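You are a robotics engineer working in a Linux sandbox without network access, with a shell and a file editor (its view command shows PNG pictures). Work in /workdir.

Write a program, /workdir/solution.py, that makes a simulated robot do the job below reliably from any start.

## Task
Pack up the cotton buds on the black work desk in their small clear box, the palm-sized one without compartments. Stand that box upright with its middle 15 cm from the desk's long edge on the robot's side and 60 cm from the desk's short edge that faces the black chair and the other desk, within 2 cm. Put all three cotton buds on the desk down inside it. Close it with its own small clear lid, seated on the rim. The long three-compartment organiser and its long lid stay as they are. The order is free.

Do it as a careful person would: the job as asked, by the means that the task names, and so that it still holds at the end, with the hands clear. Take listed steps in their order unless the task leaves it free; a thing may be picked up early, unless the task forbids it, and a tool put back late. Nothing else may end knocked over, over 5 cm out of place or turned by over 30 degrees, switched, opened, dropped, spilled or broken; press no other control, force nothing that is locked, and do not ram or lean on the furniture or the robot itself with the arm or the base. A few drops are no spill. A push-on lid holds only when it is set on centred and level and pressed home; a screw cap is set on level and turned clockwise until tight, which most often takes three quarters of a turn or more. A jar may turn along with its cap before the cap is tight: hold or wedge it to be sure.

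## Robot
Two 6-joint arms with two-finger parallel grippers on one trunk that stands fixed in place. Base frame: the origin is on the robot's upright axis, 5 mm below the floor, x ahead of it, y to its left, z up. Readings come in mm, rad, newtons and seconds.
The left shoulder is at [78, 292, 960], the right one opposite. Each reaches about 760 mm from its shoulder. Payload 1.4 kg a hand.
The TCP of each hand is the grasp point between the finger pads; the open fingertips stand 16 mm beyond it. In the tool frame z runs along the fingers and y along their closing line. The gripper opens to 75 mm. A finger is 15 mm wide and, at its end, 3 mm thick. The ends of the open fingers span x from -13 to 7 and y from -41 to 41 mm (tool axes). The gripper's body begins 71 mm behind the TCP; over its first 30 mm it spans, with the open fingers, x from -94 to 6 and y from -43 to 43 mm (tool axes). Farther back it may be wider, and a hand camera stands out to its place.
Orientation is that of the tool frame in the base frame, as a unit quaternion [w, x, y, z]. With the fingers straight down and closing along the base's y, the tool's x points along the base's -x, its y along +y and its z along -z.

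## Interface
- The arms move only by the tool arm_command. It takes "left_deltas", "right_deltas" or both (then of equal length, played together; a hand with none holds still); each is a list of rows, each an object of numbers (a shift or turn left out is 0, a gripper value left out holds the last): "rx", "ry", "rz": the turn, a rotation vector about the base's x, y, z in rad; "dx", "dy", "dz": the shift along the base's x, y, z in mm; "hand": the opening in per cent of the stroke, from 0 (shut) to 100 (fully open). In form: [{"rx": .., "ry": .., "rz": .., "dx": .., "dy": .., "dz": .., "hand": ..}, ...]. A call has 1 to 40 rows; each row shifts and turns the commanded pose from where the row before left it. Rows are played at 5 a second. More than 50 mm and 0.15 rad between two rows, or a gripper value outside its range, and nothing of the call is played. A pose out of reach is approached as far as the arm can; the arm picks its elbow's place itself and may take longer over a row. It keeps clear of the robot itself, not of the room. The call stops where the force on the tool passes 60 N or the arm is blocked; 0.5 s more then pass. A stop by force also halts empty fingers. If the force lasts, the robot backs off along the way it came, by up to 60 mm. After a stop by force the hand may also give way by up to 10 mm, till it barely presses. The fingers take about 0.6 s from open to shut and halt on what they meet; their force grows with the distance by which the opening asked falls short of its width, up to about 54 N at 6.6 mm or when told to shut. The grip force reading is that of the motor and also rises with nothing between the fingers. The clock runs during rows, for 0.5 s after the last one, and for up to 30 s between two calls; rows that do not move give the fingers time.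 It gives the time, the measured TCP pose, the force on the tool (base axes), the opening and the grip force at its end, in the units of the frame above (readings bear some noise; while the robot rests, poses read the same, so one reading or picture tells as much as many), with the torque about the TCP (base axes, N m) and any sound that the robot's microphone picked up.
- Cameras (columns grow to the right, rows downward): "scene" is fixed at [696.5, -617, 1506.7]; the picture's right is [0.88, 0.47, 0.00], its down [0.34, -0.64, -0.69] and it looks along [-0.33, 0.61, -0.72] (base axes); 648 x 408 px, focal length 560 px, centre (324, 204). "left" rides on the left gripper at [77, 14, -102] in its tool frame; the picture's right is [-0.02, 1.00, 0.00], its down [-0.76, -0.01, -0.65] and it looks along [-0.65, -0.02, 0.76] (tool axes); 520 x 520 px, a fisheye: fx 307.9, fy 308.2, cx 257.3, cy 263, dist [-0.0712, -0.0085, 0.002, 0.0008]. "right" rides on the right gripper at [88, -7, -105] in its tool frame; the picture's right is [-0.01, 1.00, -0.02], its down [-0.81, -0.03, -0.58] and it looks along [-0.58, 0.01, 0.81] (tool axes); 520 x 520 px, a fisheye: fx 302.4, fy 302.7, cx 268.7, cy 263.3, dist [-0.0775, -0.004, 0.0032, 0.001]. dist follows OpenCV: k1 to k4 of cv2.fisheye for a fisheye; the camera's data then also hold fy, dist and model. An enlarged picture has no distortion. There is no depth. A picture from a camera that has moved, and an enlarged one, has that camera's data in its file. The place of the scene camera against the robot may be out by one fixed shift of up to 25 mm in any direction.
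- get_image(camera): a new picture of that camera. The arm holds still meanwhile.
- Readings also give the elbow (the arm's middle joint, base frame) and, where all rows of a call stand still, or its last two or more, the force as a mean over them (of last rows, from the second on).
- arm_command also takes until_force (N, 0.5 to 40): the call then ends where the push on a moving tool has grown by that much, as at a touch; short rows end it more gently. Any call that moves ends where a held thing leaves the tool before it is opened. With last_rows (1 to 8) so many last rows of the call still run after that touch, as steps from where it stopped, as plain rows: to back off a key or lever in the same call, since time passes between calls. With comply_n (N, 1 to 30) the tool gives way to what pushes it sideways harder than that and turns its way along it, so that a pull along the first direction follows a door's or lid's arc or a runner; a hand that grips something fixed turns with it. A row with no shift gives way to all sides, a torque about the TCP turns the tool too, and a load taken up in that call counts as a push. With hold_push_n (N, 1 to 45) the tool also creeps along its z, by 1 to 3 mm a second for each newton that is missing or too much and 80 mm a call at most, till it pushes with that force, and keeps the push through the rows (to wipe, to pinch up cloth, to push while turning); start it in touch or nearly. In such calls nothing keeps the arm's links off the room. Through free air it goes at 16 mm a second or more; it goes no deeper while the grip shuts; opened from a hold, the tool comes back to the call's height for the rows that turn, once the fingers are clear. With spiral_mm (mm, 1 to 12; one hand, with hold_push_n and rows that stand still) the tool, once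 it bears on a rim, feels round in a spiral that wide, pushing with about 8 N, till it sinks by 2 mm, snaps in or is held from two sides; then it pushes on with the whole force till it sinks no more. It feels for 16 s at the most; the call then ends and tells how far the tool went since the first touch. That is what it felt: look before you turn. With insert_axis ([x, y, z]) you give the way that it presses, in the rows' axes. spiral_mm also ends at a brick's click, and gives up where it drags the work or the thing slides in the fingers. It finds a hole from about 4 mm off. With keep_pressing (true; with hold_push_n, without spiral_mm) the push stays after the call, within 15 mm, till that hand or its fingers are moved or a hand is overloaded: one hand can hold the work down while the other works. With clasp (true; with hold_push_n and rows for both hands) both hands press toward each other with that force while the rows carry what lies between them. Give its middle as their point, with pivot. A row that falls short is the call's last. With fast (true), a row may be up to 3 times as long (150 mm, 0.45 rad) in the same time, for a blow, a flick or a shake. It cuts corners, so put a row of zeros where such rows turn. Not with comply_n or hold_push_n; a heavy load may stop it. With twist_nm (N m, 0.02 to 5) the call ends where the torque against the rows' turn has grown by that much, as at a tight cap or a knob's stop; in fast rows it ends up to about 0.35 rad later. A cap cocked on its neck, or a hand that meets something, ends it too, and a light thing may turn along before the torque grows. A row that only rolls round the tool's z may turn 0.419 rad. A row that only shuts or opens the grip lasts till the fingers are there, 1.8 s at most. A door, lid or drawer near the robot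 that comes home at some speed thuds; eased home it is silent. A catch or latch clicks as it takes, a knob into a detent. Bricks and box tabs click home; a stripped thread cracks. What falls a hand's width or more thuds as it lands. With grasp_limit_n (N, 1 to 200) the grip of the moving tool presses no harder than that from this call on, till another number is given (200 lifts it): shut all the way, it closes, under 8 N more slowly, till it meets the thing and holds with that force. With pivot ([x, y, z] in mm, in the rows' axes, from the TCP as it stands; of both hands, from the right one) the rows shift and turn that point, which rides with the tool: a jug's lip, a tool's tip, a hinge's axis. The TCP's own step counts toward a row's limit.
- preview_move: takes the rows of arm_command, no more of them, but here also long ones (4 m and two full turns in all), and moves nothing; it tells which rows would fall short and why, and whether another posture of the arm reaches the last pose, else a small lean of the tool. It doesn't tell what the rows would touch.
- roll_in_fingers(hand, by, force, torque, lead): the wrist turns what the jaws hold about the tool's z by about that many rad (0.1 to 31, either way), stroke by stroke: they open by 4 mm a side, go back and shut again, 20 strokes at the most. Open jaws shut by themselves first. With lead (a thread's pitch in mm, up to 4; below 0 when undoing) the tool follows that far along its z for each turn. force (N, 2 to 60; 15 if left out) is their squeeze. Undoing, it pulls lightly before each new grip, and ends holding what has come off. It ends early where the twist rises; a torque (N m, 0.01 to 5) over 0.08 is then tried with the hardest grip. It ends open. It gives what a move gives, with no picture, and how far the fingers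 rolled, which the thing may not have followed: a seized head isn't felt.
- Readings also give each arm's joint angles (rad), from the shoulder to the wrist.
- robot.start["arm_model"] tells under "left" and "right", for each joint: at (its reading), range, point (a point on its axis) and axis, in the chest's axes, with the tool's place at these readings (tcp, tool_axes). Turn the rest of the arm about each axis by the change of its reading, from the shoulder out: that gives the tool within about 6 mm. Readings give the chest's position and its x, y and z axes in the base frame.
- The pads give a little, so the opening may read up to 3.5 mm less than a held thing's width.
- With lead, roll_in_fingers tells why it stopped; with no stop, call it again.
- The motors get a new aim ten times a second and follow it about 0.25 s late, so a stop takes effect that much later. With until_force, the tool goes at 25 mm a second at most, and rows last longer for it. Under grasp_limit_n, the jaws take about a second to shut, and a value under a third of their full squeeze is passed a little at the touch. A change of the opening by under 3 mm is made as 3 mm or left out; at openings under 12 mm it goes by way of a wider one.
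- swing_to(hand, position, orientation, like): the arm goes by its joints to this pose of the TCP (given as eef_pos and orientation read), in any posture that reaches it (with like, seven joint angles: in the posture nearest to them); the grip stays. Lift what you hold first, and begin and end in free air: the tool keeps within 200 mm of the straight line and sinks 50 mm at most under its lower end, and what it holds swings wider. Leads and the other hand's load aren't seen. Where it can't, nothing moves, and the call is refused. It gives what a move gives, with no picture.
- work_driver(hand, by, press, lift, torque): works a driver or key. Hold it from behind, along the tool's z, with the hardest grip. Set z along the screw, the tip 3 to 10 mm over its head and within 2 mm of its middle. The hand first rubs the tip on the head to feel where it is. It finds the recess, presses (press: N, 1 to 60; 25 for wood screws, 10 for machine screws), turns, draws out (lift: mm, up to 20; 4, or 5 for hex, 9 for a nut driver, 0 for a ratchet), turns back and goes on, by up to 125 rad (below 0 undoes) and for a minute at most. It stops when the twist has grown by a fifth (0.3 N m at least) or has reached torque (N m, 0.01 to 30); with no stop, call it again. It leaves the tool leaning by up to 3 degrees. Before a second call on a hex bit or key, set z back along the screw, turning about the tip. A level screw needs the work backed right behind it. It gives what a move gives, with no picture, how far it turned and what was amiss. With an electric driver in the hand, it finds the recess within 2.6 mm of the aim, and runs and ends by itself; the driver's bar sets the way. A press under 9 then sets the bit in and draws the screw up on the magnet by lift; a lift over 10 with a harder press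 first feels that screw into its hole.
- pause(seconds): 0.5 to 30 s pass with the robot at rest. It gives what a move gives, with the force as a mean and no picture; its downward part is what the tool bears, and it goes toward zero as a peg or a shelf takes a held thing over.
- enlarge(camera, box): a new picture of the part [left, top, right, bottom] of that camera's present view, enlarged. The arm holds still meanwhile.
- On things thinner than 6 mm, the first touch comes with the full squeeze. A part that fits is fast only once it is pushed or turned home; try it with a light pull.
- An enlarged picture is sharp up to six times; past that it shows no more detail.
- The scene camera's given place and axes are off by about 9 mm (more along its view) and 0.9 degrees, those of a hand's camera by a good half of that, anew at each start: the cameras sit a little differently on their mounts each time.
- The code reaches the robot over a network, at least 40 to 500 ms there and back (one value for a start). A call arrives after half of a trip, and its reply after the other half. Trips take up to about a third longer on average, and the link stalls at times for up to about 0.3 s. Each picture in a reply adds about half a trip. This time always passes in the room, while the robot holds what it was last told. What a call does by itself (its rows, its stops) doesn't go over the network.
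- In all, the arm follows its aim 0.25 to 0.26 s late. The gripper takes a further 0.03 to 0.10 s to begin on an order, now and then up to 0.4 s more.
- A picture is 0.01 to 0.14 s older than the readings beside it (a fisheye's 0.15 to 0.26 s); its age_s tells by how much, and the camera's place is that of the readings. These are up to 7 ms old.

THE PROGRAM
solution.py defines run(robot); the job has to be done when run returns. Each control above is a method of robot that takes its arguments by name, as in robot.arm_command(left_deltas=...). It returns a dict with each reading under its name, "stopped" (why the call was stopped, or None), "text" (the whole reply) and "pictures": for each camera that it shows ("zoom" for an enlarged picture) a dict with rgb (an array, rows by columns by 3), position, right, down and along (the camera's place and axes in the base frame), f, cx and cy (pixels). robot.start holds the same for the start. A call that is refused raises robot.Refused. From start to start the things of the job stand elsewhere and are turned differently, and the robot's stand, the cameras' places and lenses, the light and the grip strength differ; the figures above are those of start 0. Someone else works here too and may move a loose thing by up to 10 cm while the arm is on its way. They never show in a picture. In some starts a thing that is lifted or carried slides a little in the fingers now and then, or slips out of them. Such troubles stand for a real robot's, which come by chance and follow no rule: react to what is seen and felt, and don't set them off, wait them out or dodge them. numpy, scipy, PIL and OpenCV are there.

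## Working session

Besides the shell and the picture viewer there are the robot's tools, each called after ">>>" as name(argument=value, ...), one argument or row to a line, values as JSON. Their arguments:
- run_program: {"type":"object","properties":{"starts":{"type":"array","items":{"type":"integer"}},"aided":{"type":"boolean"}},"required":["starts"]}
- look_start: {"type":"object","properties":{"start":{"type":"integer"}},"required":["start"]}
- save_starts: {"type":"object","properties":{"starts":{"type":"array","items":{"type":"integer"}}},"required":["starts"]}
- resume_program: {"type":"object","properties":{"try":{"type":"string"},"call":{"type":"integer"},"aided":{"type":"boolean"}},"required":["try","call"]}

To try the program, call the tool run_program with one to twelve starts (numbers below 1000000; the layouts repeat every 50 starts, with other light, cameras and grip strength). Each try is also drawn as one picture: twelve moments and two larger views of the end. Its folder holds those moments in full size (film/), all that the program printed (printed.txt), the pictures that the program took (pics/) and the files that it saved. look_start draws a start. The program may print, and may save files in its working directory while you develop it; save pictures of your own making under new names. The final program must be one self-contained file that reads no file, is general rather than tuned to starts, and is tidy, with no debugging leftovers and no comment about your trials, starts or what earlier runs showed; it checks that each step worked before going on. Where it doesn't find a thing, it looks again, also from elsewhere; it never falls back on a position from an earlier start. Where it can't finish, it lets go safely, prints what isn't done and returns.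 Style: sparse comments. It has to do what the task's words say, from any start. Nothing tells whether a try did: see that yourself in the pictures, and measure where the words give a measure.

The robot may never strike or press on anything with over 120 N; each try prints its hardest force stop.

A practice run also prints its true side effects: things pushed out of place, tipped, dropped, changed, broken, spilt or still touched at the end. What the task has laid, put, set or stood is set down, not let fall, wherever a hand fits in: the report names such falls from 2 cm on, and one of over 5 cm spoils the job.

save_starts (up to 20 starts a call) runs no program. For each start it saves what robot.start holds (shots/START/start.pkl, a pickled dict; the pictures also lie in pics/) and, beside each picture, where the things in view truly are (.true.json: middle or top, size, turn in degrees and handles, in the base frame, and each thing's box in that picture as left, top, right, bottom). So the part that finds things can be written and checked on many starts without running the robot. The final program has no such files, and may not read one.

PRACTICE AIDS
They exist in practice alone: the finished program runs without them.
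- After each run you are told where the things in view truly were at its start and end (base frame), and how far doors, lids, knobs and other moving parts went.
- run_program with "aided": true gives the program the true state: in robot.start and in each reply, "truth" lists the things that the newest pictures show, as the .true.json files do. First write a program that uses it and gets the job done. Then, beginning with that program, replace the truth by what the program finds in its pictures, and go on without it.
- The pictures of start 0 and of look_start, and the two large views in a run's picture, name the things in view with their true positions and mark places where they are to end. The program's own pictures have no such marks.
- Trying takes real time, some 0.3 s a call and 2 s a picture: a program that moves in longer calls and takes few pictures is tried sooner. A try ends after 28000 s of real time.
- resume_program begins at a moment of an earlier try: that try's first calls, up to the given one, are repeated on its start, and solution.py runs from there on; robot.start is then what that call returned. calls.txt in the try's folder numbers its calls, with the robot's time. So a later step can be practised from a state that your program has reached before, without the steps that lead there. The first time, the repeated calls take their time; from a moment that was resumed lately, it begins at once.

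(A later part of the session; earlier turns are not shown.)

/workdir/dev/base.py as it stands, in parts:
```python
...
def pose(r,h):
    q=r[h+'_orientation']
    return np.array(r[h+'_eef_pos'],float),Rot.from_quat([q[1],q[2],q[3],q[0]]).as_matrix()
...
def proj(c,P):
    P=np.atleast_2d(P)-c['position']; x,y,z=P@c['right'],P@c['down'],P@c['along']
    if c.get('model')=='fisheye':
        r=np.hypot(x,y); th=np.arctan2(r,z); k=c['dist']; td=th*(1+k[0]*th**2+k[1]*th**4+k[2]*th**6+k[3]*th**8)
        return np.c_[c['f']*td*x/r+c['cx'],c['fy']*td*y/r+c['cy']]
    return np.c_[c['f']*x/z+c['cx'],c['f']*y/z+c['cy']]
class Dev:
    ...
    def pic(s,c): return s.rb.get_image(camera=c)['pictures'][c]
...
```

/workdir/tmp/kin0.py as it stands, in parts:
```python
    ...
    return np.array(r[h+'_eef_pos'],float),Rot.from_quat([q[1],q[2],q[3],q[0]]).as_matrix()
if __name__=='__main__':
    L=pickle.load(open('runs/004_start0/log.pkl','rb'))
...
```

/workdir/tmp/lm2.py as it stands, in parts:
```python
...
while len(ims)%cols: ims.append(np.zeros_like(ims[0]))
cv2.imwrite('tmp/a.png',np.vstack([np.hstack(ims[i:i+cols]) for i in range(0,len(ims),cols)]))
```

>>> run_program(
  starts=[0,1,3,11],
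  aided=true,
)

```text
start 0: the program ran to its end; ended at 174 s after 204 calls; force stops 0; side effects: none; picture: runs/006_start0/film.png
truly, at the start (base frame, mm): cotton bud box middle [475.0, -127.0, 765.0], turned 4.0 degrees; work desk top [731.0, 139.0, 755.0], turned -87.0 degrees; cotton bud middle [407.0, 264.0, 757.0], turned -177.0 degrees; cotton bud middle [415.0, -27.0, 757.0], turned -77.0 degrees; cotton bud middle [514.0, 349.0, 757.0], turned 104.0 degrees; cotton bud box lid middle [588.0, -124.0, 760.0], turned -56.0 degrees
truly, at the end (base frame, mm): cotton bud box middle [475.0, -127.0, 765.0], turned 4.0 degrees; work desk top [731.0, 139.0, 755.0], turned -87.0 degrees; cotton bud middle [407.0, 264.0, 757.0], turned -177.0 degrees; cotton bud middle [415.0, -27.0, 757.0], turned -77.0 degrees; cotton bud middle [514.0, 349.0, 757.0], turned 104.0 degrees; cotton bud box lid middle [588.0, -124.0, 760.0], turned -56.0 degrees; practice tile middle [598.0, 455.0, 760.0], turned 40.0 degrees
truly, parts that move: sixty second key slides from 0 (shut) to 2 (open) mm: -0 at the start, -0 to -0 on the way, -0 at the end; thirty second key slides from 0 (shut) to 2 (open) mm: -0 at the start, -0 to -0 on the way, -0 at the end
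right cmd [ 485.5 -128.7  840.6] err [1.  0.5 2.8] [-0.13 -0.19  0.31] F [2.0, 0.3, 0.6] w 74.9 0.1
115 right cmd [353.1 -48.5 902.4] err [ 1.4 -0.7 -4.6] [-0.3   0.6  -0.15] F [1.2, 1.4, -1.2] w 74.9 0.1
120 right cmd [ 300. -300.  950.] err [3.9 2.  1.6] [-0.11 -0.34  0.11] F [5.7, -1.1, 0.6] w 74.9 0.0
121 right cmd [ 250. -450. 1000.] err [-0.2  1.6  2.3] [-0.34  0.   -0.23] F [-2.9, 2.9, -2.9] w 74.9 0.1
122 left cmd [407.  250.1 818. ] err [-3.3  2.   2.8] [-0.44  0.17  0.54] F [-4.1, 1.2, 0.5] w 74.9 0.0
126 left cmd [357.5  12.3 959.4] err [ 1.6  2.2 -1. ] [-0.27  0.36  0.58] F [-1.4, 3.4, -1.6] w 74.9 0.0
131 left cmd [390.3 -49.9 829.5] err [-2.2  1.1  4.1] [ 0.2  -0.25 -0.76] F [-4.5, 2.9, 0.5] w 74.9 0.0
136 left cmd [488.1  50.9 858.4] err [0.6 0.2 3.6] [-0.29 -0.84 -0.39] F [-5.3, 4.6, -0.1] w 74.9 0.2
141 left cmd [428.3  -4.9 837. ] err [ 1.2 -0.1  4.3] [-0.65  0.06  0.33] F [-4.7, 5.6, 0.2] w 74.9 0.0
146 left cmd [518.4 221.4 974.9] err [-0.3 -0.3  1.8] [-0.25 -0.23 -0.47] F [-7.5, 1.4, -3.1] w 74.9 0.0
150 left cmd [415.2 269.8 842.4] err [-1.1  0.8 -4.8] [-0.19  1.04  0.68] F [4.7, -1.0, -1.2] w 74.9 0.2
155 left cmd [398.1   3.9 969.4] err [-0.   3.  -0.5] [-0.45  0.06  0.32] F [-4.2, 3.9, -2.1] w 74.9 0.1
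160 left cmd [402.4 266.9 832. ] err [-0.1  2.  -2.4] [0.17 0.22 0.25] F [3.0, -1.4, -0.5] w 74.9 0.1
167 left cmd [342.9 294.9 874.3] err [ 1.1  1.8 -3.6] [ 0.27  0.21 -0.35] F [4.2, -0.3, -0.1] w 74.9 0.1
171 left cmd [399.8 266.1 858.6] err [-2.8  2.9  1.1] [-0.01 -0.23  0.76] F [-4.0, 0.6, 0.1] w 74.9 0.1
175 left cmd [490.2 292.3 886.2] err [-2.2  0.3  2.2] [ 0.05 -0.19 -0.12] F [-6.3, -0.8, -1.0] w 74.9 0.1
179 left cmd [511.9 347.4 815.2] err [-0.3 -1.8  3. ] [-0.   -0.57  0.15] F [-7.6, -1.6, -0.5] w 74.9 0.0
182 left cmd [ 397.5  290.4 1006.4] err [ 1.   2.8 -0.2] [-0.21 -0.52 -0.03] F [2.4, 1.0, 1.2] w 74.9 0.0
187 left cmd [411.  253.7 837.4] err [-0.5  0.7  2.9] [-0.3  -0.2   0.55] F [-1.3, 0.5, 1.9] w 74.9 0.1
191 left cmd [451.9 162.5 955. ] err [-4.1  2.4 -8.1] [ 0.01  1.32 -0.29] F [-3.8, 2.3, -3.5] w 74.9 0.0
196 left cmd [516.5 355.3 819.1] err [-2.2 -1.   2.9] [-0.27 -0.45 -0.25] F [-5.7, -0.5, -0.1] w 74.9 0.2
199 left cmd [510.  202.3 836. ] err [-3.7  2.1 -4.6] [-0.03  0.7  -0.04] F [4.3, -0.1, -1.3] w 74.9 0.0
203 left cmd [300. 300. 950.] err [-0.8 -0.7 -2.2] [-0.34  0.    0.34] F [4.3, -1.8, 1.3] w 74.9 0.1
204 left cmd [ 250.  450. 1000.] err [-2.8 -0.1 -1.8] [0.11 0.   0.34] F [-2.4, -1.7, -2.6] w 74.9 0.0

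start 1: the program ran to its end; ended at 172 s after 245 calls; force stops 0; side effects: none; picture: runs/006_start1/film.png
truly, at the start (base frame, mm): cotton bud box middle [401.0, -124.0, 768.0], turned -3.0 degrees; work desk top [652.0, 47.0, 758.0], turned -91.0 degrees; cotton bud middle [428.0, 196.0, 760.0], turned -139.0 degrees; cotton bud middle [357.0, -3.0, 760.0], turned 64.0 degrees; cotton bud middle [586.0, 70.0, 760.0], turned 91.0 degrees; cotton bud box lid middle [582.0, -150.0, 763.0], turned 29.0 degrees; nail sticker sheet middle [658.0, -317.0, 759.0], its own corners [[635.0, -363.0, 758.0], [696.0, -352.0, 758.0], [681.0, -271.0, 758.0], [620.0, -283.0, 758.0]], 100% lying open; practice tile middle [559.0, 397.0, 763.0], turned -18.0 degrees
truly, at the end (base frame, mm): cotton bud box middle [401.0, -124.0, 768.0], turned -3.0 degrees; work desk top [652.0, 47.0, 758.0], turned -91.0 degrees; cotton bud middle [428.0, 196.0, 760.0], turned -139.0 degrees; cotton bud middle [357.0, -3.0, 760.0], turned 64.0 degrees; cotton bud middle [586.0, 70.0, 760.0], turned 91.0 degrees; cotton bud box lid middle [582.0, -150.0, 763.0], turned 29.0 degrees; practice tile middle [559.0, 397.0, 763.0], turned -18.0 degrees; sixty second key middle [616.0, 502.0, 848.0], slid to -0.0 (shut 0.0, open 2.0); thirty second key middle [617.0, 586.0, 848.0], slid to -0.0 (shut 0.0, open 2.0)
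truly, parts that move: sixty second key slides from 0 (shut) to 2 (open) mm: -0 at the start, -0 to -0 on the way, -0 at the end; thirty second key slides from 0 (shut) to 2 (open) mm: -0 at the start, -0 to -0 on the way, -0 at the end
[-1.0, -0.6, 0.1] w 74.8 0.0
122 right cmd [ 418.6 -140.2  852.9] err [ 0.4 -0.4 -3.7] [-0.59  0.78 -0.19] F [3.0, 1.8, -0.1] w 74.8 0.1
129 right cmd [348.4 -74.5 875.8] err [ 3.5 -3.3  0.1] [ 0.23 -0.28  0.44] F [-1.9, -3.1, -0.4] w 74.8 0.0
136 right cmd [ 300. -300.  950.] err [ 3.8 -0.3 -3.7] [ 0.11 -0.34  0.23] F [5.3, 1.6, 1.3] w 74.8 0.0
137 right cmd [ 250. -450. 1000.] err [ 0.  -0.8 -1.6] [-0.23  0.    0.23] F [-2.2, 3.2, -2.4] w 74.8 0.1
138 left cmd [419.4 191.8 864.4] err [-0.8  1.4  2.5] [-0.29 -0.42 -0.04] F [-5.2, 1.7, 1.1] w 75.0 0.1
144 left cmd [518.3 288.4 888.3] err [-2.5  0.3  1.6] [ 0.14 -0.15 -0.27] F [-5.8, 0.2, -1.5] w 75.0 0.0
147 left cmd [587.4  59.3 865.1] err [2.4 1.1 5.4] [-0.08 -0.6   0.5 ] F [-6.0, 3.2, 0.1] w 75.0 0.0
152 left cmd [392. 264. 975.] err [ 1.8  1.5 -0.9] [ 0.23 -0.01 -0.46] F [3.6, -1.0, 1.3] w 75.0 0.0
159 left cmd [405.4 195.2 850. ] err [3.7 0.7 6.1] [-0.26 -0.7   0.32] F [0.4, 0.5, 1.5] w 75.0 0.1
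166 left cmd [390.2  96.5 912.8] err [-1.7  3.   2.4] [-0.35 -0.38 -0.15] F [-4.8, 2.7, -1.1] w 75.0 0.0
173 left cmd [371.2  20.7 817.5] err [1.5 0.9 6.7] [-0.56 -0.6  -0.21] F [1.6, -0.4, 1.3] w 75.0 0.2
180 left cmd [388.7   4.6 960.6] err [-2.   1.8 -4.1] [ 0.54  0.52 -0.3 ] F [-0.7, 0.2, -2.6] w 75.0 0.1
187 left cmd [348.1  31.7 836.1] err [0.2 0.  6.4] [-0.78 -0.22  0.7 ] F [-1.5, 0.9, 1.1] w 75.0 0.0
193 left cmd [368.4 203.5 988.9] err [2.6 1.1 0.8] [ 0.17 -0.49 -0.37] F [3.7, -0.8, 1.3] w 75.0 0.1
200 left cmd [345.6  13.9 819.6] err [-0.2  1.4  4.2] [-0.22 -0.53  0.49] F [-2.4, 2.1, 0.2] w 75.0 0.1
206 left cmd [365.2 329.9 835.3] err [-0.7  1.  -0.9] [0.17 0.66 0.27] F [3.0, 0.6, -0.7] w 75.0 0.2
210 left cmd [ 385.5 -140.6  858.9] err [1.  1.9 5.2] [-0.22  0.01  0.34] F [-6.7, 9.0, -1.0] w 75.0 0.1
214 left cmd [494.6  87.4 929.8] err [2.1 1.2 9.3] [-0.45 -1.12 -0.25] F [-5.5, 1.7, -0.5] w 75.0 0.1
218 left cmd [451.2 174.9 849.9] err [-1.7 -1.1 -1.8] [0.01 0.81 0.48] F [4.0, -1.7, -0.7] w 75.0 0.1
224 left cmd [351.6  22.5 982. ] err [-1.2  1.3 -6.1] [0.41 0.96 0.48] F [0.1, -0.3, -1.8] w 75.0 0.0
230 left cmd [352.1   9.  842.6] err [-3.7  1.  -2.2] [-0.04  0.55 -0.84] F [2.7, -3.4, -0.8] w 75.0 0.0
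237 left cmd [433.4 192.6 931.6] err [ 0.5 -1.1 -1.9] [0.04 0.48 0.43] F [3.3, -1.3, 0.4] w 75.0 0.1
244 left cmd [300. 300. 950.] err [0.5 3.  0.8] [ 0.11  0.11 -0.46] F [4.3, 0.7, 2.0] w 75.0 0.1
245 left cmd [ 250.  450. 1000.] err [-2.6  3.1  1.7] [0.46 0.46 0.34] F [-2.8, -2.3, -2.4] w 75.0 0.0

start 3: the program ran to its end; ended at 247 s after 204 calls; force stops 0; side effects: none; picture: runs/006_start3/film.png
truly, at the start (base frame, mm): cotton bud box middle [480.0, -187.0, 764.0], turned 9.0 degrees; work desk top [681.0, 106.0, 754.0], turned -84.0 degrees; cotton bud middle [376.0, 126.0, 756.0], turned 128.0 degrees; cotton bud middle [468.0, -70.0, 756.0], turned 62.0 degrees; cotton bud middle [546.0, 321.0, 756.0], turned -77.0 degrees; cotton bud box lid middle [659.0, -92.0, 758.0], turned 73.0 degrees
truly, at the end (base frame, mm): cotton bud box middle [480.0, -187.0, 764.0], turned 9.0 degrees; work desk top [681.0, 106.0, 754.0], turned -84.0 degrees; cotton bud middle [376.0, 126.0, 756.0], turned 128.0 degrees; cotton bud middle [468.0, -70.0, 756.0], turned 62.0 degrees; cotton bud middle [546.0, 321.0, 756.0], turned -77.0 degrees; cotton bud box lid middle [659.0, -92.0, 758.0], turned 73.0 degrees; sixty second key middle [597.0, 555.0, 844.0], slid to -0.0 (shut 0.0, open 2.0); practice tile middle [574.0, 434.0, 759.0], turned 4.0 degrees; thirty second key middle [588.0, 638.0, 844.0], slid to -0.0 (shut 0.0, open 2.0)
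truly, parts that move: sixty second key slides from 0 (shut) to 2 (open) mm: -0 at the start, -0 to -0 on the way, -0 at the end; thirty second key slides from 0 (shut) to 2 (open) mm: -0 at the start, -0 to -0 on the way, -0 at the end
.1
107 right cmd [ 491.  -185.8  850.5] err [2.2 1.4 2.7] [ 0.03 -0.23  0.34] F [-11.6, -3.6, -0.7] w 74.2 0.1
112 right cmd [368.9  23.1 877.6] err [ 2.   1.2 -5.3] [-0.77  0.31 -0.68] F [1.3, 1.5, -0.3] w 74.2 0.0
116 right cmd [ 300. -300.  950.] err [ 1.8  0.2 -4.8] [-0.34  0.8   0.46] F [0.5, 0.4, -1.3] w 74.2 0.1
117 right cmd [ 250. -450. 1000.] err [ 1.8  0.3 -1.5] [-0.57  0.34 -0.23] F [0.1, 2.5, -0.4] w 74.2 0.0
118 left cmd [379.3 129.4 813.7] err [-2.5  1.1  2.9] [-0.17  0.06  0.25] F [-6.0, 3.7, 0.7] w 75.0 0.1
122 left cmd [473.2 111.5 893.3] err [-1.2 -1.   5.1] [-0.13 -0.56 -0.77] F [-6.3, 3.2, -1.8] w 75.0 0.0
128 left cmd [361.2 120.9 852.7] err [-0.5  0.5 -2.1] [ 0.26  0.25 -0.12] F [3.0, -1.4, -0.5] w 75.0 0.1
132 left cmd [352.8 297.8 934.5] err [-1.3  0.4 -4.7] [0.39 0.62 0.06] F [-0.7, -1.2, -2.2] w 75.0 0.1
137 left cmd [384.  148.6 814.6] err [-1.1  2.   2. ] [0.05 0.25 0.87] F [-3.9, 2.3, 0.7] w 75.0 0.0
142 left cmd [369.  172.2 898.9] err [-2.1 -0.8 -5.6] [ 0.48  0.86 -0.48] F [-0.2, -0.3, -1.9] w 75.0 0.1
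149 left cmd [539.7 313.5 851.2] err [-1.3  0.   3.3] [ 0.49 -0.41 -0.26] F [-2.0, -0.6, 0.8] w 75.0 0.1
152 left cmd [506.3 107.4 828.1] err [-0.2  0.8  2.2] [-0.65 -0.25  0.43] F [-4.0, 2.6, 0.2] w 75.0 0.1
158 left cmd [530.9 350.8 852.5] err [-0.7 -0.8 -0.9] [-0.05  0.11 -0.79] F [-6.8, -2.2, -1.6] w 75.0 0.2
161 left cmd [ 348.1   -9.2 1003.7] err [0.6 0.8 1.4] [-0.67 -0.07  0.28] F [-3.6, 2.7, -2.3] w 75.0 0.1
166 left cmd [365.7 100.9 822.9] err [ 2.1 -0.1  4.1] [-0.2  -0.7  -0.37] F [-0.5, -0.6, 1.3] w 75.0 0.1
173 left cmd [553.5 339.  891.2] err [ 0.4 -1.4  2.8] [ 0.49 -0.34 -0.55] F [-4.5, -0.7, 0.1] w 75.0 0.0
176 left cmd [404.5 112.2 813.3] err [-0.4 -0.4  2. ] [-0.15 -0.29  0.43] F [-3.5, 1.6, -0.6] w 75.0 0.1
180 left cmd [359.  -57.  855.1] err [1.8 3.2 2.2] [ 0.03 -0.01  0.57] F [-1.3, 2.8, 0.1] w 75.0 0.1
185 left cmd [318.1 139.8 843.1] err [ 2.  -1.9 -1.5] [0.26 0.26 0.09] F [2.8, -2.6, -0.7] w 75.0 0.0
191 left cmd [351.2 183.2 845.6] err [3.2 0.1 0.2] [ 0.12 -0.46 -0.56] F [-0.5, -0.4, 0.5] w 75.0 0.1
195 left cmd [452.7 -88.4 816. ] err [3.5 1.  6.5] [-0.28 -0.37  0.56] F [-5.8, 4.9, 0.5] w 75.0 0.1
200 left cmd [549.3 357.6 857.9] err [ 2.7 -0.8  4.4] [ 0.14 -0.42 -0.04] F [-5.6, -1.5, -0.5] w 75.0 0.0
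203 left cmd [300. 300. 950.] err [ 4.4  0.9 -0.6] [ 0.   -0.46  0.11] F [5.6, 1.2, 2.4] w 75.0 0.1
204 left cmd [ 250.  450. 1000.] err [ 0.8 -1.1 -1.2] [0.34 0.23 0.23] F [-3.6, -3.0, -3.5] w 75.0 0.0

start 11: the program ran to its end; ended at 197 s after 229 calls; force stops 0; side effects: none; picture: runs/006_start11/film.png
truly, at the start (base frame, mm): cotton bud box middle [520.0, -109.0, 770.0], turned -4.0 degrees; work desk top [716.0, 99.0, 760.0], turned -88.0 degrees; cotton bud middle [403.0, 184.0, 762.0], turned 33.0 degrees; cotton bud middle [418.0, 4.0, 762.0], turned -152.0 degrees; cotton bud middle [473.0, 293.0, 762.0], turned 95.0 degrees; cotton bud box lid middle [632.0, 102.0, 764.0], turned 156.0 degrees; practice tile middle [624.0, 423.0, 765.0], turned 42.0 degrees
truly, at the end (base frame, mm): cotton bud box middle [520.0, -109.0, 770.0], turned -4.0 degrees; work desk top [716.0, 99.0, 760.0], turned -88.0 degrees; cotton bud middle [403.0, 184.0, 762.0], turned 33.0 degrees; cotton bud middle [418.0, 4.0, 762.0], turned -152.0 degrees; cotton bud middle [473.0, 293.0, 762.0], turned 95.0 degrees; cotton bud box lid middle [632.0, 102.0, 764.0], turned 156.0 degrees; practice tile middle [624.0, 423.0, 765.0], turned 42.0 degrees
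truly, parts that move: sixty second key slides from 0 (shut) to 2 (open) mm: -0 at the start, -0 to -0 on the way, -0 at the end; thirty second key slides from 0 (shut) to 2 (open) mm: -0 at the start, -0 to -0 on the way, -0 at the end
1 0.0
127 right cmd [ 496.1 -104.5  844. ] err [-0.8 -0.9  5.5] [-0.42 -0.35 -0.67] F [-1.9, -2.2, 0.1] w 75.1 0.1
132 right cmd [364.9 -78.7 981.1] err [ 0.7 -1.7 -4.6] [-0.71  0.26  0.07] F [-0.3, -0.8, -2.3] w 75.1 0.1
139 right cmd [ 300. -300.  950.] err [0.4 1.7 1. ] [-0.46  0.23  0.11] F [1.3, 1.3, 1.6] w 75.1 0.1
140 right cmd [ 250. -450. 1000.] err [-0.6 -0.1 -0.2] [-0.57  0.46 -0.23] F [-3.2, 2.7, -2.8] w 75.1 0.2
141 left cmd [407.9  12.9 856.9] err [0.3 1.1 4.5] [-0.53 -0.32  0.24] F [-5.0, 5.0, -1.0] w 75.1 0.0
145 left cmd [411.4 229.4 909.1] err [ 0.3 -1.  -3.4] [ 0.21  0.09 -0.33] F [3.4, -1.0, -0.2] w 75.1 0.1
150 left cmd [382.8 187.9 871.6] err [0.9 0.6 4.4] [-0.17 -0.32  0.74] F [-1.2, 0.6, 1.2] w 75.1 0.1
157 left cmd [401.2 305.9 974.3] err [-0.2 -0.7 -4.5] [0.22 0.55 0.22] F [0.0, -0.1, -1.0] w 75.1 0.1
164 left cmd [432.6   6.8 858.9] err [0.8 1.8 4.6] [ 0.06 -0.32  0.1 ] F [3.1, -3.1, 2.1] w 75.1 0.1
168 left cmd [ 360.   216.6 1006.5] err [ 2.7 -0.8 -1.3] [ 0.31 -0.1  -0.66] F [2.8, -1.1, 1.4] w 75.1 0.1
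173 left cmd [408.1  -9.4 846.7] err [-0.7  1.   5.1] [-0.47 -0.2   0.44] F [-5.6, 4.7, -0.4] w 75.1 0.0
178 left cmd [501.1 301.6 906.5] err [-0.9  2.2  3.6] [ 0.42 -0.52  0.17] F [-8.4, -0.5, -1.5] w 75.1 0.0
182 left cmd [418.2 186.7 860.7] err [ 0.4  0.7 -1.9] [-0.27  0.4   0.16] F [3.8, -1.1, 0.1] w 75.1 0.1
189 left cmd [467.6 295.2 877. ] err [-1.4  0.7  1.5] [ 0.14 -0.31 -0.61] F [-5.1, -0.7, -0.1] w 75.1 0.1
193 left cmd [425.7  15.  853.3] err [-0.4  5.   4.6] [-0.34 -0.41  0.65] F [-3.6, 3.8, -0.1] w 75.1 0.1
197 left cmd [388.4 -35.5 945.1] err [ 0.8  0.9 -3.8] [ 0.51 -0.04 -0.44] F [4.7, -2.9, 1.3] w 75.1 0.0
202 left cmd [418.3  41.1 850.7] err [-2.   2.  -2.9] [0.16 0.97 0.2 ] F [4.5, -2.9, 0.3] w 75.1 0.0
206 left cmd [395.2 153.5 897.4] err [-1.6  0.5 -0.9] [ 0.54  0.35 -0.7 ] F [4.1, -2.1, 0.5] w 75.1 0.1
212 left cmd [478.2 290.5 848.7] err [-2.3  1.8  3. ] [ 0.35 -0.1  -0.32] F [-1.8, -0.1, 0.9] w 75.1 0.0
216 left cmd [481.5 309.8 833.4] err [-1.2  3.6  3.6] [-0.27 -0.38  0.36] F [-3.2, 0.1, 0.3] w 75.1 0.1
220 left cmd [407.4   6.3 865.5] err [-1.2  2.4  4.6] [-0.44 -0.12  0.25] F [-3.8, 3.6, 0.2] w 75.1 0.0
224 left cmd [424.4  -8.9 905. ] err [-0.2  4.2  4.9] [-0.6   0.09  0.26] F [-0.3, 2.1, 0.5] w 75.1 0.0
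228 left cmd [300. 300. 950.] err [2.2 4.  1. ] [ 0.46 -0.34 -0.34] F [5.5, -1.4, 1.3] w 75.1 0.1
229 left cmd [ 250.  450. 1000.] err [-1.1  3.3  1.4] [0.46 0.   0.23] F [-1.5, -2.6, -2.1] w 75.1 0.2
```

```bash
cd /workdir; cat > dev/ds.py <<'E'
import pickle, glob, numpy as np, sys
sys.path.insert(0,'/workdir/dev')
from base import proj, pose, rv, fk, J
def load(run):
    """views: one entry per arm pose, with the fisheye picture and zooms labelled by thing"""
    L=pickle.load(open(glob.glob('/workdir/runs/'+run)[0]+'/log.pkl','rb')); st=L[0][2]
    T=[t for n in('cotton bud box','cotton bud box lid','cotton bud') for t in st['truth'] if t['name']==n]
    views=[]; last=st; prev=st
    for i,(n,k,r) in enumerate(L):
        if n=='arm_command': prev,last=last,r
        if n=='get_image':
            h=k['camera']; v=dict(i=i,h=h,pic=r['pictures'][h],zooms=[],read=last,prev=prev); views.append(v)
            if h!='scene':
                v['want']=[j for j,t in enumerate(T) if (lambda uv:np.hypot(*(uv-260))<235 and uv[1]<400)(proj(v['pic'],t['centre'])[0])]
        if n=='enlarge': views[-1]['zooms'].append(r['pictures']['zoom'])
    for v in views:
        if v['h']!='scene' and v['read'][v['h']+'_eef_pos'][2]<1080 and len(v['want'])==len(v['zooms']): v['z']=dict(zip(v['want'],v['zooms']))
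    desk=[t for t in st['truth'] if t['name']=='work desk'][0]
    return st,T,desk,views
E
cat > tmp/v1.py <<'E'
import sys; sys.path.insert(0,'dev')
from ds import *
import cv2
rows=[]
for s in (0,1,3,11):
    st,T,desk,views=load(f'006_start{s}')
    r=[]
    for j in(0,1):
        c=sorted([(np.linalg.norm(v['pic']['position']-T[j]['centre']),v['i'],v) for v in views if j in v.get('z',{})])
        for d,i,v in c[:6:2]:
            im=cv2.resize(v['z'][j]['rgb'][:,:,::-1],(280,280),interpolation=cv2.INTER_AREA); cv2.putText(im,'%d %d %.0f'%(s,i,d),(3,14),0,.5,(0,255,255),1); r.append(im)
    rows.append(np.hstack(r))
cv2.imwrite('tmp/a.png',np.vstack(rows))
E
python3 tmp/v1.py
```

```text
(no output)
```

View /workdir/tmp/a.png

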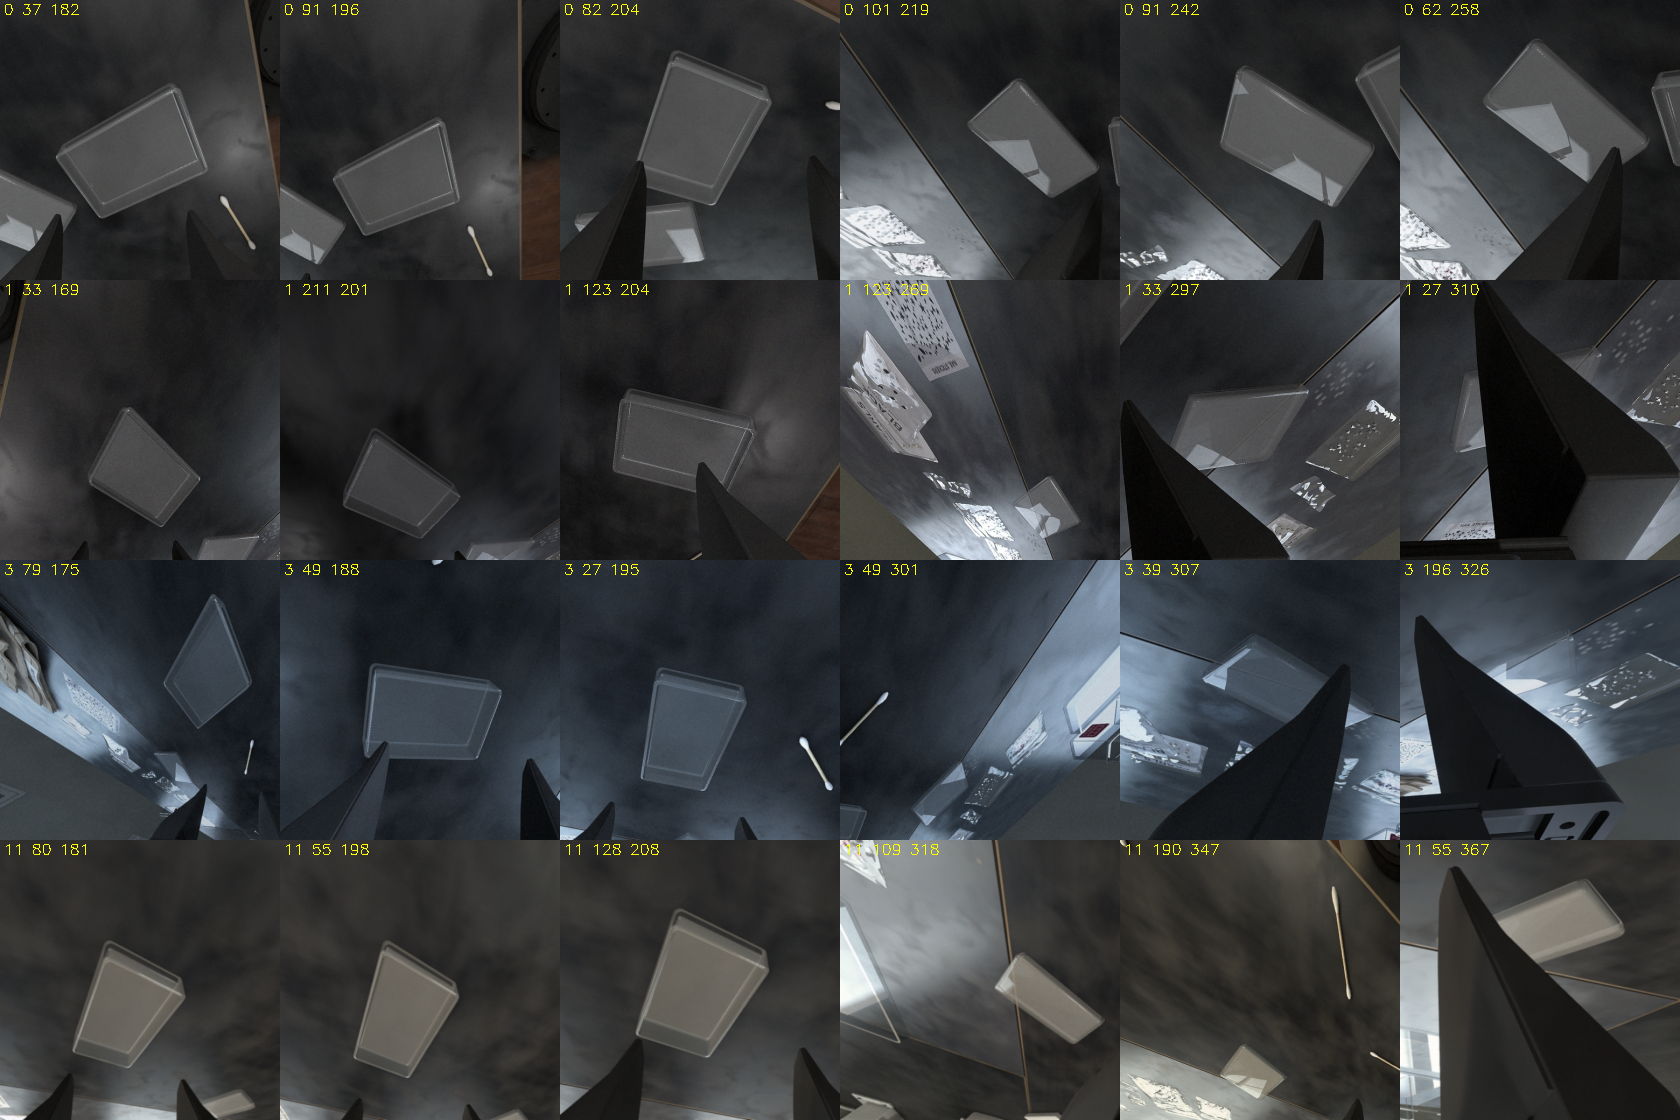

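```bash
cd /workdir; cat > tmp/v2.py <<'E'
import sys; sys.path.insert(0,'dev')
from ds import *
import cv2
rows=[]
for s in (0,1,3,11):
    st,T,desk,views=load(f'006_start{s}')
    r=[]
    for v in views[:4]:
        for z in v['zooms'][(0 if len(v['zooms'])==3 else 1):]:
            r.append(cv2.resize(z['rgb'][:,:,::-1],(200,200),interpolation=cv2.INTER_AREA))
    rows.append(np.hstack(r))
    for v in views[:4:2]:
        p,R=pose(v['read'],v['h']); c=v['pic']
        print(s,v['h'],np.round(R.T@(c['position']-p),1),np.round(R.T@c['along'],2),np.round(R.T@c['right'],2),c['f'],v['read'][v['h']+'_grip_width'])
cv2.imwrite('tmp/a.png',np.vstack(rows))
E
python3 tmp/v2.py
```

```text
0 right [  87.7   -7.  -102.9] [-0.58  0.01  0.81] [-0.02  1.   -0.02] 302.4 74.9
0 left [  77.8   15.5 -102. ] [-0.65 -0.02  0.76] [-0.02  1.    0.01] 307.9 74.9
1 right [  81.    -2.7 -104.2] [-0.61  0.05  0.79] [ 0.02  1.   -0.05] 300.2 75.0
1 left [  85.3    7.2 -104.8] [-0.65 -0.03  0.76] [-0.12  0.99 -0.07] 299.0 75.0
3 right [  86.3   -5.2 -102.3] [-0.57 -0.01  0.82] [0.09 0.99 0.07] 317.3 75.0
3 left [  86.8    4.5 -104.6] [-0.61 -0.06  0.79] [-0.11  0.99 -0.01] 314.7 75.0
11 right [  84.8   -6.3 -104.6] [-0.67  0.01  0.74] [0.04 1.   0.03] 290.1 75.1
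11 left [  77.    13.1 -101.9] [-0.64 -0.12  0.76] [-0.21  0.98 -0.02] 292.6 75.1
```

View /workdir/tmp/a.png

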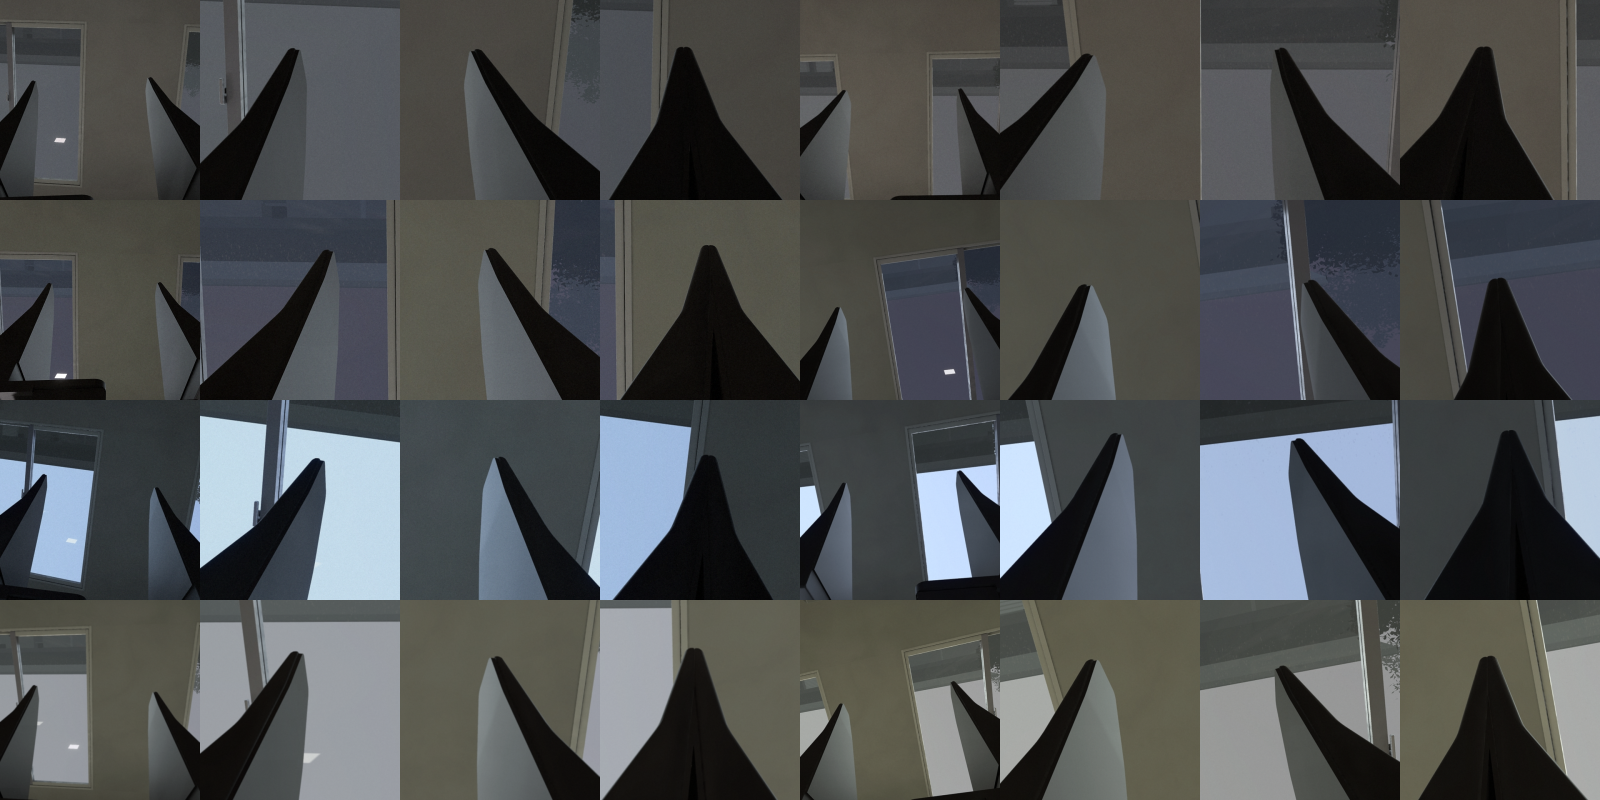

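```bash
cd /workdir; cat > dev/vis.py <<'E'
import numpy as np
import cv2
from scipy import ndimage
from scipy.spatial.transform import Rotation

UP = np.array([0., 0., 1.])


def unit(v):
    return v / np.linalg.norm(v, axis=-1, keepdims=True)


def rot(v):
    return Rotation.from_rotvec(v).as_matrix()


def rotvec(R):
    return Rotation.from_matrix(R).as_rotvec()


def frame(R=np.eye(3), p=(0, 0, 0)):
    T = np.eye(4)
    T[:3, :3], T[:3, 3] = R, p
    return T


def flat(x, y, z, yaw):
    return frame(rot(UP * yaw), (x, y, z))


def twist(v):
    return frame(rot(v[3:]), v[:3])


def untwist(T):
    return np.r_[T[:3, 3], rotvec(T[:3, :3])]


def apply(T, P):
    return np.asarray(P, float) @ T[:3, :3].T + T[:3, 3]


def yaw_of(T):
    return np.arctan2(T[1, 0], T[0, 0])


def wrap(a, period=2 * np.pi):
    return (a + period / 2) % period - period / 2


inv = np.linalg.inv


def camera_frame(pic):
    u, _, vt = np.linalg.svd(np.column_stack([pic['right'], pic['down'], pic['along']]))
    return frame(u @ vt, pic['position'])


class View:
    """A picture and the pose T of the camera that took it."""

    def __init__(self, pic, T):
        self.pic, self.T = pic, T
        self.rgb = np.asarray(pic['rgb'], np.float32)
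        self.grey = self.rgb.mean(axis=2)
        self.fisheye = pic.get('model') == 'fisheye'
        self.focal = np.array([pic['f'], pic.get('fy', pic['f'])])
        self.centre = np.array([pic['cx'], pic['cy']])

    @property
    def eye(self):
        return self.T[:3, 3]

    def _bend(self, angle):
        return angle * np.polyval(list(self.pic['dist'][::-1]) + [1], angle ** 2)

    def project(self, P):
        c = (np.asarray(P, float) - self.eye) @ self.T[:3, :3]
        xy, z = c[..., :2], c[..., 2:]
        if self.fisheye:
            r = np.linalg.norm(xy, axis=-1, keepdims=True) + 1e-9
            xy = xy / r * self._bend(np.minimum(np.arctan2(r, z), 1.4))
        else:
            xy = xy / np.maximum(z, 1e-3)
        return xy * self.focal + self.centre

    def rays(self, uv):
        xy = (np.asarray(uv, float) - self.centre) / self.focal
        r = np.linalg.norm(xy, axis=-1, keepdims=True) + 1e-9
        angles = np.linspace(0, 1.4, 400)
        a = np.interp(r, self._bend(angles), angles) if self.fisheye else np.arctan(r)
        return np.concatenate([xy / r * np.sin(a), np.cos(a)], axis=-1) @ self.T[:3, :3].T

    def inside(self, uv, margin=2):
        h, w = self.grey.shape
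        ok = np.all((uv >= margin) & (uv <= np.array([w, h]) - 1 - margin), axis=-1)
        if self.fisheye:
            ok &= np.linalg.norm((uv - self.centre) / self.focal, axis=-1) < 0.9
        return ok

    def pixel_mm(self, P):
        return np.linalg.norm(P - self.eye) / self.focal[0]

    def sample(self, P, image, blur_mm=0.):
        """Picture values at a 2-D grid of points, and which of them are in sight."""
        uv = self.project(P)
        sigma = blur_mm / self.pixel_mm(P.reshape(-1, 3).mean(axis=0))
        if sigma > 0.5:
            image = cv2.GaussianBlur(image, (0, 0), sigma)
        pix = np.clip(uv, -9, 9999).astype(np.float32)
        values = cv2.remap(image, pix, None, cv2.INTER_LINEAR, borderMode=cv2.BORDER_REPLICATE)
        return values, self.inside(uv)


def ring(length, width, radius, z):
    points = []
    for k, (sx, sy) in enumerate(((1, 1), (-1, 1), (-1, -1), (1, -1))):
        a = (k + np.linspace(0, 1, 5)) * np.pi / 2
        points.append(np.c_[sx * (length / 2 - radius) + radius * np.cos(a),
                            sy * (width / 2 - radius) + radius * np.sin(a), np.full(5, z)])
    return np.vstack(points)


class Shell:
    """Outer shape of the box or lid: rounded rectangles stacked over the middle of its foot."""

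    def __init__(self, name, size, rings):
        self.name, self.size = name, np.array(size, float)
        self.points = np.vstack([ring(*r) for r in rings])


BOX = Shell('box', (88, 60, 20), [(86, 58, 3, 0), (88, 60, 4, 1.5), (88, 60, 4, 19.5), (87, 59, 3.5, 20)])
LID = Shell('lid', (95, 67, 9), [(95, 67, 4, 0), (95, 67, 4, 7.5), (93, 65, 3, 9)])


def outline(shell, T, eye, spacing=1.5):
    """Points on the silhouette as seen from eye, with its tangents and outward normals."""
    P = apply(T, shell.points)
    w = unit(P.mean(axis=0) - eye)
    u = unit(np.cross(w, T[:3, 0] + 0.3 * T[:3, 1]))
    rel = (P - eye) @ np.column_stack([u, np.cross(w, u), w])
    hull = P[cv2.convexHull(np.float32(1e3 * rel[:, :2] / rel[:, 2:]), returnPoints=False)[:, 0]]
    hull = np.vstack([hull, hull[:1]])
    arc = np.r_[0, np.cumsum(np.linalg.norm(np.diff(hull, axis=0), axis=1))]
    s = np.arange(spacing / 2, arc[-1], spacing)
    k = np.searchsorted(arc, s) - 1
    tangent = unit(hull[k + 1] - hull[k])
    X = hull[k] + tangent * (s - arc[k])[:, None]
    normal = unit(np.cross(tangent, X - eye))
    return X, tangent, normal * np.sign(np.sum(normal * (X - P.mean(axis=0)), axis=1))[:, None]


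class Map:
    """A picture laid flat on the plane at height z; rows run along y, columns along x."""

    def __init__(self, view, z, lo, hi, step):
        self.view, self.z, self.lo, self.step = view, z, np.array(lo, float), step
        x, y = np.meshgrid(np.arange(lo[0], hi[0], step), np.arange(lo[1], hi[1], step))
        self.P = np.dstack([x, y, np.full_like(x, z, float)])
        self.rgb, self.valid = view.sample(self.P, view.rgb, 0.45 * step)
        self.grey = self.rgb.mean(axis=2)

    def at(self, image, xy):
        pix = ((xy - self.lo) / self.step).astype(np.float32)
        return cv2.remap(image, pix, None, cv2.INTER_LINEAR)


def stroke(length, angle):
    """Kernel that averages along a line through its middle."""
    n = int(length / 2) + 2
    x, y = np.meshgrid(np.arange(-n, n + 1.), np.arange(-n, n + 1.))
    along, across = x * np.cos(angle) + y * np.sin(angle), y * np.cos(angle) - x * np.sin(angle)
    k = np.clip(1 - abs(across), 0, 1) * np.clip(length / 2 - abs(along), 0, 1)
    return np.float32(k / k.sum())


def peaks(score, radius, count, least):
    rows, cols = np.nonzero((score == ndimage.maximum_filter(score, int(2 * radius) + 1)) & (score > least))
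    order = np.argsort(-score[rows, cols])[:count]
    return list(zip(rows[order], cols[order]))


def match_shell(m, shell, count=3, yaws=np.radians(np.arange(0, 180, 3))):
    """Rough poses at which all four sides of the shell lie on edges of the map, best first."""
    level = np.log(cv2.GaussianBlur(m.grey, (0, 0), 0.8) + 15)
    gx, gy = (cv2.Sobel(level, cv2.CV_32F, a, 1 - a, scale=1 / 8) for a in (1, 0))
    known = cv2.erode(np.uint8(m.valid), np.ones((5, 5))) > 0
    strength = np.hypot(gx, gy) + 1e-6
    weight = np.tanh(strength / 0.03)
    eye, xy = m.view.eye, m.P[..., :2]
    lift = (eye[2] - m.z) / (eye[2] - m.z - shell.size[2] + 0.5)
    best, best_yaw = np.zeros_like(gx), np.zeros_like(gx)
    for yaw in yaws:
        sides = []
        for k in range(4):
            a = yaw + k * np.pi / 2
            n = np.array([np.cos(a), np.sin(a)])
            inward = -(gx * n[0] + gy * n[1]) / strength
            edge = np.where(known, weight * inward ** 8 * np.where(inward > 0, 1, 0.4), 0.2).astype(np.float32)
            line = cv2.filter2D(edge, -1, stroke((shell.size[1 - k % 2] - 8) / m.step, a + np.pi / 2))
            foot = xy + n * (shell.size[k % 2] / 2 - 0.5)
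            top = eye[:2] + (foot - eye[:2]) * lift
            sides.append(m.at(line, np.where(((top - foot) @ n > 0)[..., None], top, foot)))
        score = np.prod(np.maximum(sides, 0) + 0.1, axis=0) ** 0.25 - 0.1
        best_yaw[score > best] = yaw
        best = np.maximum(best, score)
    return [(best[p], flat(*m.P[p], best_yaw[p])) for p in peaks(best * m.valid, 12 / m.step, count, 0.25)]


def edge_evidence(view, X, tangent, normal, reach):
    """For each silhouette point: how much each offset along its normal looks like the outermost edge."""
    pixel = view.pixel_mm(X.mean(axis=0))
    sigma = max(0.3, 0.7 * pixel)
    ds = sigma / 3
    s = np.arange(-reach - 1, reach + 4, ds)
    P = X[:, None] + s[:, None] * normal[:, None]
    runs = [view.sample(P + t * tangent[:, None], view.grey, 0.2) for t in np.linspace(-1.2, 1.2, 7)]
    level = np.log(np.mean([r[0] for r in runs], axis=0) + 15)
    seen = runs[3][1][:, abs(s) < reach + 1].all(axis=1)
    rise = -ndimage.gaussian_filter1d(level, 3, axis=1, order=1, mode='nearest') * 7.5
    rise = np.where(rise > 0, rise, -0.5 * rise)
    gap, span = 9, max(3, int(2.5 / ds))
    beyond = ndimage.maximum_filter1d(rise, span, axis=1, mode='nearest')
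    beyond = ndimage.shift(beyond, (0, -gap - span // 2), order=0, mode='nearest')
    crest = rise / (ndimage.maximum_filter1d(rise, 9, axis=1) + 1e-6)
    evidence = np.tanh(rise / 0.06) * crest ** 4 / (1 + (beyond / 0.07) ** 2)
    keep = abs(s) <= reach
    return s[keep], evidence[:, keep], seen


def fit_shell(view, shell, T, spread=(8, 8, 5, .05, .05, .1)):
    """Refines the pose T on the silhouette. Returns it with its information matrix and a score in 0..1."""
    prior = np.diag(1 / np.square(spread, dtype=float))
    start, pixel = T, view.pixel_mm(T[:3, 3])
    for width in (2.5, 1.6, 1.0, 0.6, 0.4, 0.3):
        width = max(width, 0.6 * pixel)
        X, tangent, normal = outline(shell, T, view.eye)
        s, evidence, seen = edge_evidence(view, X, tangent, normal, 1 + 2.5 * width)
        n, r = normal @ T[:3, :3], apply(inv(T), X)
        A = np.c_[n, np.cross(r, n)]
        away, step = untwist(inv(start) @ T), np.zeros(6)
        for _ in range(8):
            like = evidence * np.exp(-0.5 * ((s - (A @ step)[:, None]) / width) ** 2)
            support = like.max(axis=1) * seen
            offset = (like ** 2 @ s) / (np.sum(like ** 2, axis=1) + 1e-12)
            w = support / (8 * width ** 2)
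            info = A.T @ (A * w[:, None])
            step = np.linalg.solve(info + prior, A.T @ (w * offset) - prior @ away)
        T = T @ twist(step)
    fit_shell.dbg = X, normal, offset - A @ step, support, seen
    return T, info, support.sum() / max(seen.sum(), 0.7 * len(seen))
E
cat > tmp/f1.py <<'E'
import sys,time; sys.path.insert(0,'dev')
from ds import *
from vis import *
np.set_printoptions(precision=2,suppress=True,linewidth=200)
def draw(v,shell,T,txt,size=280):
    X,n,off,sup,seen=fit_shell.dbg
    uv=v.project(X); lo=uv.min(0); hi=uv.max(0); c=(lo+hi)/2; h=(hi-lo).max()*.6; k=size/2/h
    M=np.array([[k,0,size/2-k*c[0]],[0,k,size/2-k*c[1]]])
    im=cv2.warpAffine(np.uint8(np.clip((v.rgb[:,:,::-1]/255)**.7*300,0,255)),M,(size,size))
    for p,s in list(zip(uv,sup))[::2]: cv2.circle(im,tuple(np.int32((M@[*p,1])*16)),10,(0,int(255*min(1,s*1.5)),int(255*(1-min(1,s*1.5)))),-1,cv2.LINE_AA,4)
    cv2.putText(im,txt,(3,14),0,.45,(0,255,255),1); return im
if __name__=='__main__':
  ims=[]; out={}
  for s in (0,1,3,11):
    st,T,desk,views=load(f'006_start{s}'); zd=desk['top'][2]
    for v in views:
        for j,shell in((0,BOX),(1,LID)):
            if j not in v.get('z',{}): continue
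            z=v['z'][j]; V=View(z,camera_frame(z)); c=np.array(T[j]['centre']); t0=time.time()
            m=Map(V,zd,c[:2]-120,c[:2]+120,2.)
            cand=[(a,b) for a,b in match_shell(m,shell,5) if np.linalg.norm(b[:2,3]-c[:2])<45]
            if not cand: print(s,v['i'],shell.name,'none'); continue
            t1=time.time(); Tf,info,sc=fit_shell(V,shell,cand[0][1])
            e=untwist(inv(flat(c[0],c[1],zd,np.radians(T[j]['yaw'])))@Tf); e[3:]=np.degrees(e[3:])
            out[s,v['i'],j]=(Tf,info,sc)
            dist=np.linalg.norm(V.eye-c)
            ims.append((j,dist,draw(V,shell,Tf,'%d %d d%.0f m%.2f f%.2f'%(s,v['i'],dist,cand[0][0],sc),200)))
  print(t1-t0,time.time()-t1,len(ims))
  pickle.dump(out,open('tmp/fits.pkl','wb'))
  a=[i[2] for i in sorted([i for i in ims if i[0]==0],key=lambda i:i[1])][:64:4]+[i[2] for i in sorted([i for i in ims if i[0]==1],key=lambda i:i[1])][:48:3]
  while len(a)%8: a.append(a[0]*0)
  cv2.imwrite('tmp/a.png',np.vstack([np.hstack(a[i:i+8]) for i in range(0,len(a),8)]))
E
python3 tmp/f1.py | tail -30
```

```text
0 132 lid none
0 161 lid none
1 27 lid none
1 96 lid none
1 116 lid none
1 139 lid none
1 148 lid none
1 160 box none
1 160 lid none
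1 167 lid none
1 181 lid none
1 194 lid none
1 201 lid none
1 215 lid none
1 225 lid none
1 231 lid none
1 238 lid none
3 86 lid none
11 34 lid none
11 59 lid none
11 80 lid none
11 88 lid none
11 123 lid none
11 128 lid none
11 133 lid none
11 151 box none
11 158 box none
11 174 lid none
11 198 lid none
0.6717286109924316 0.09306573867797852 190
```

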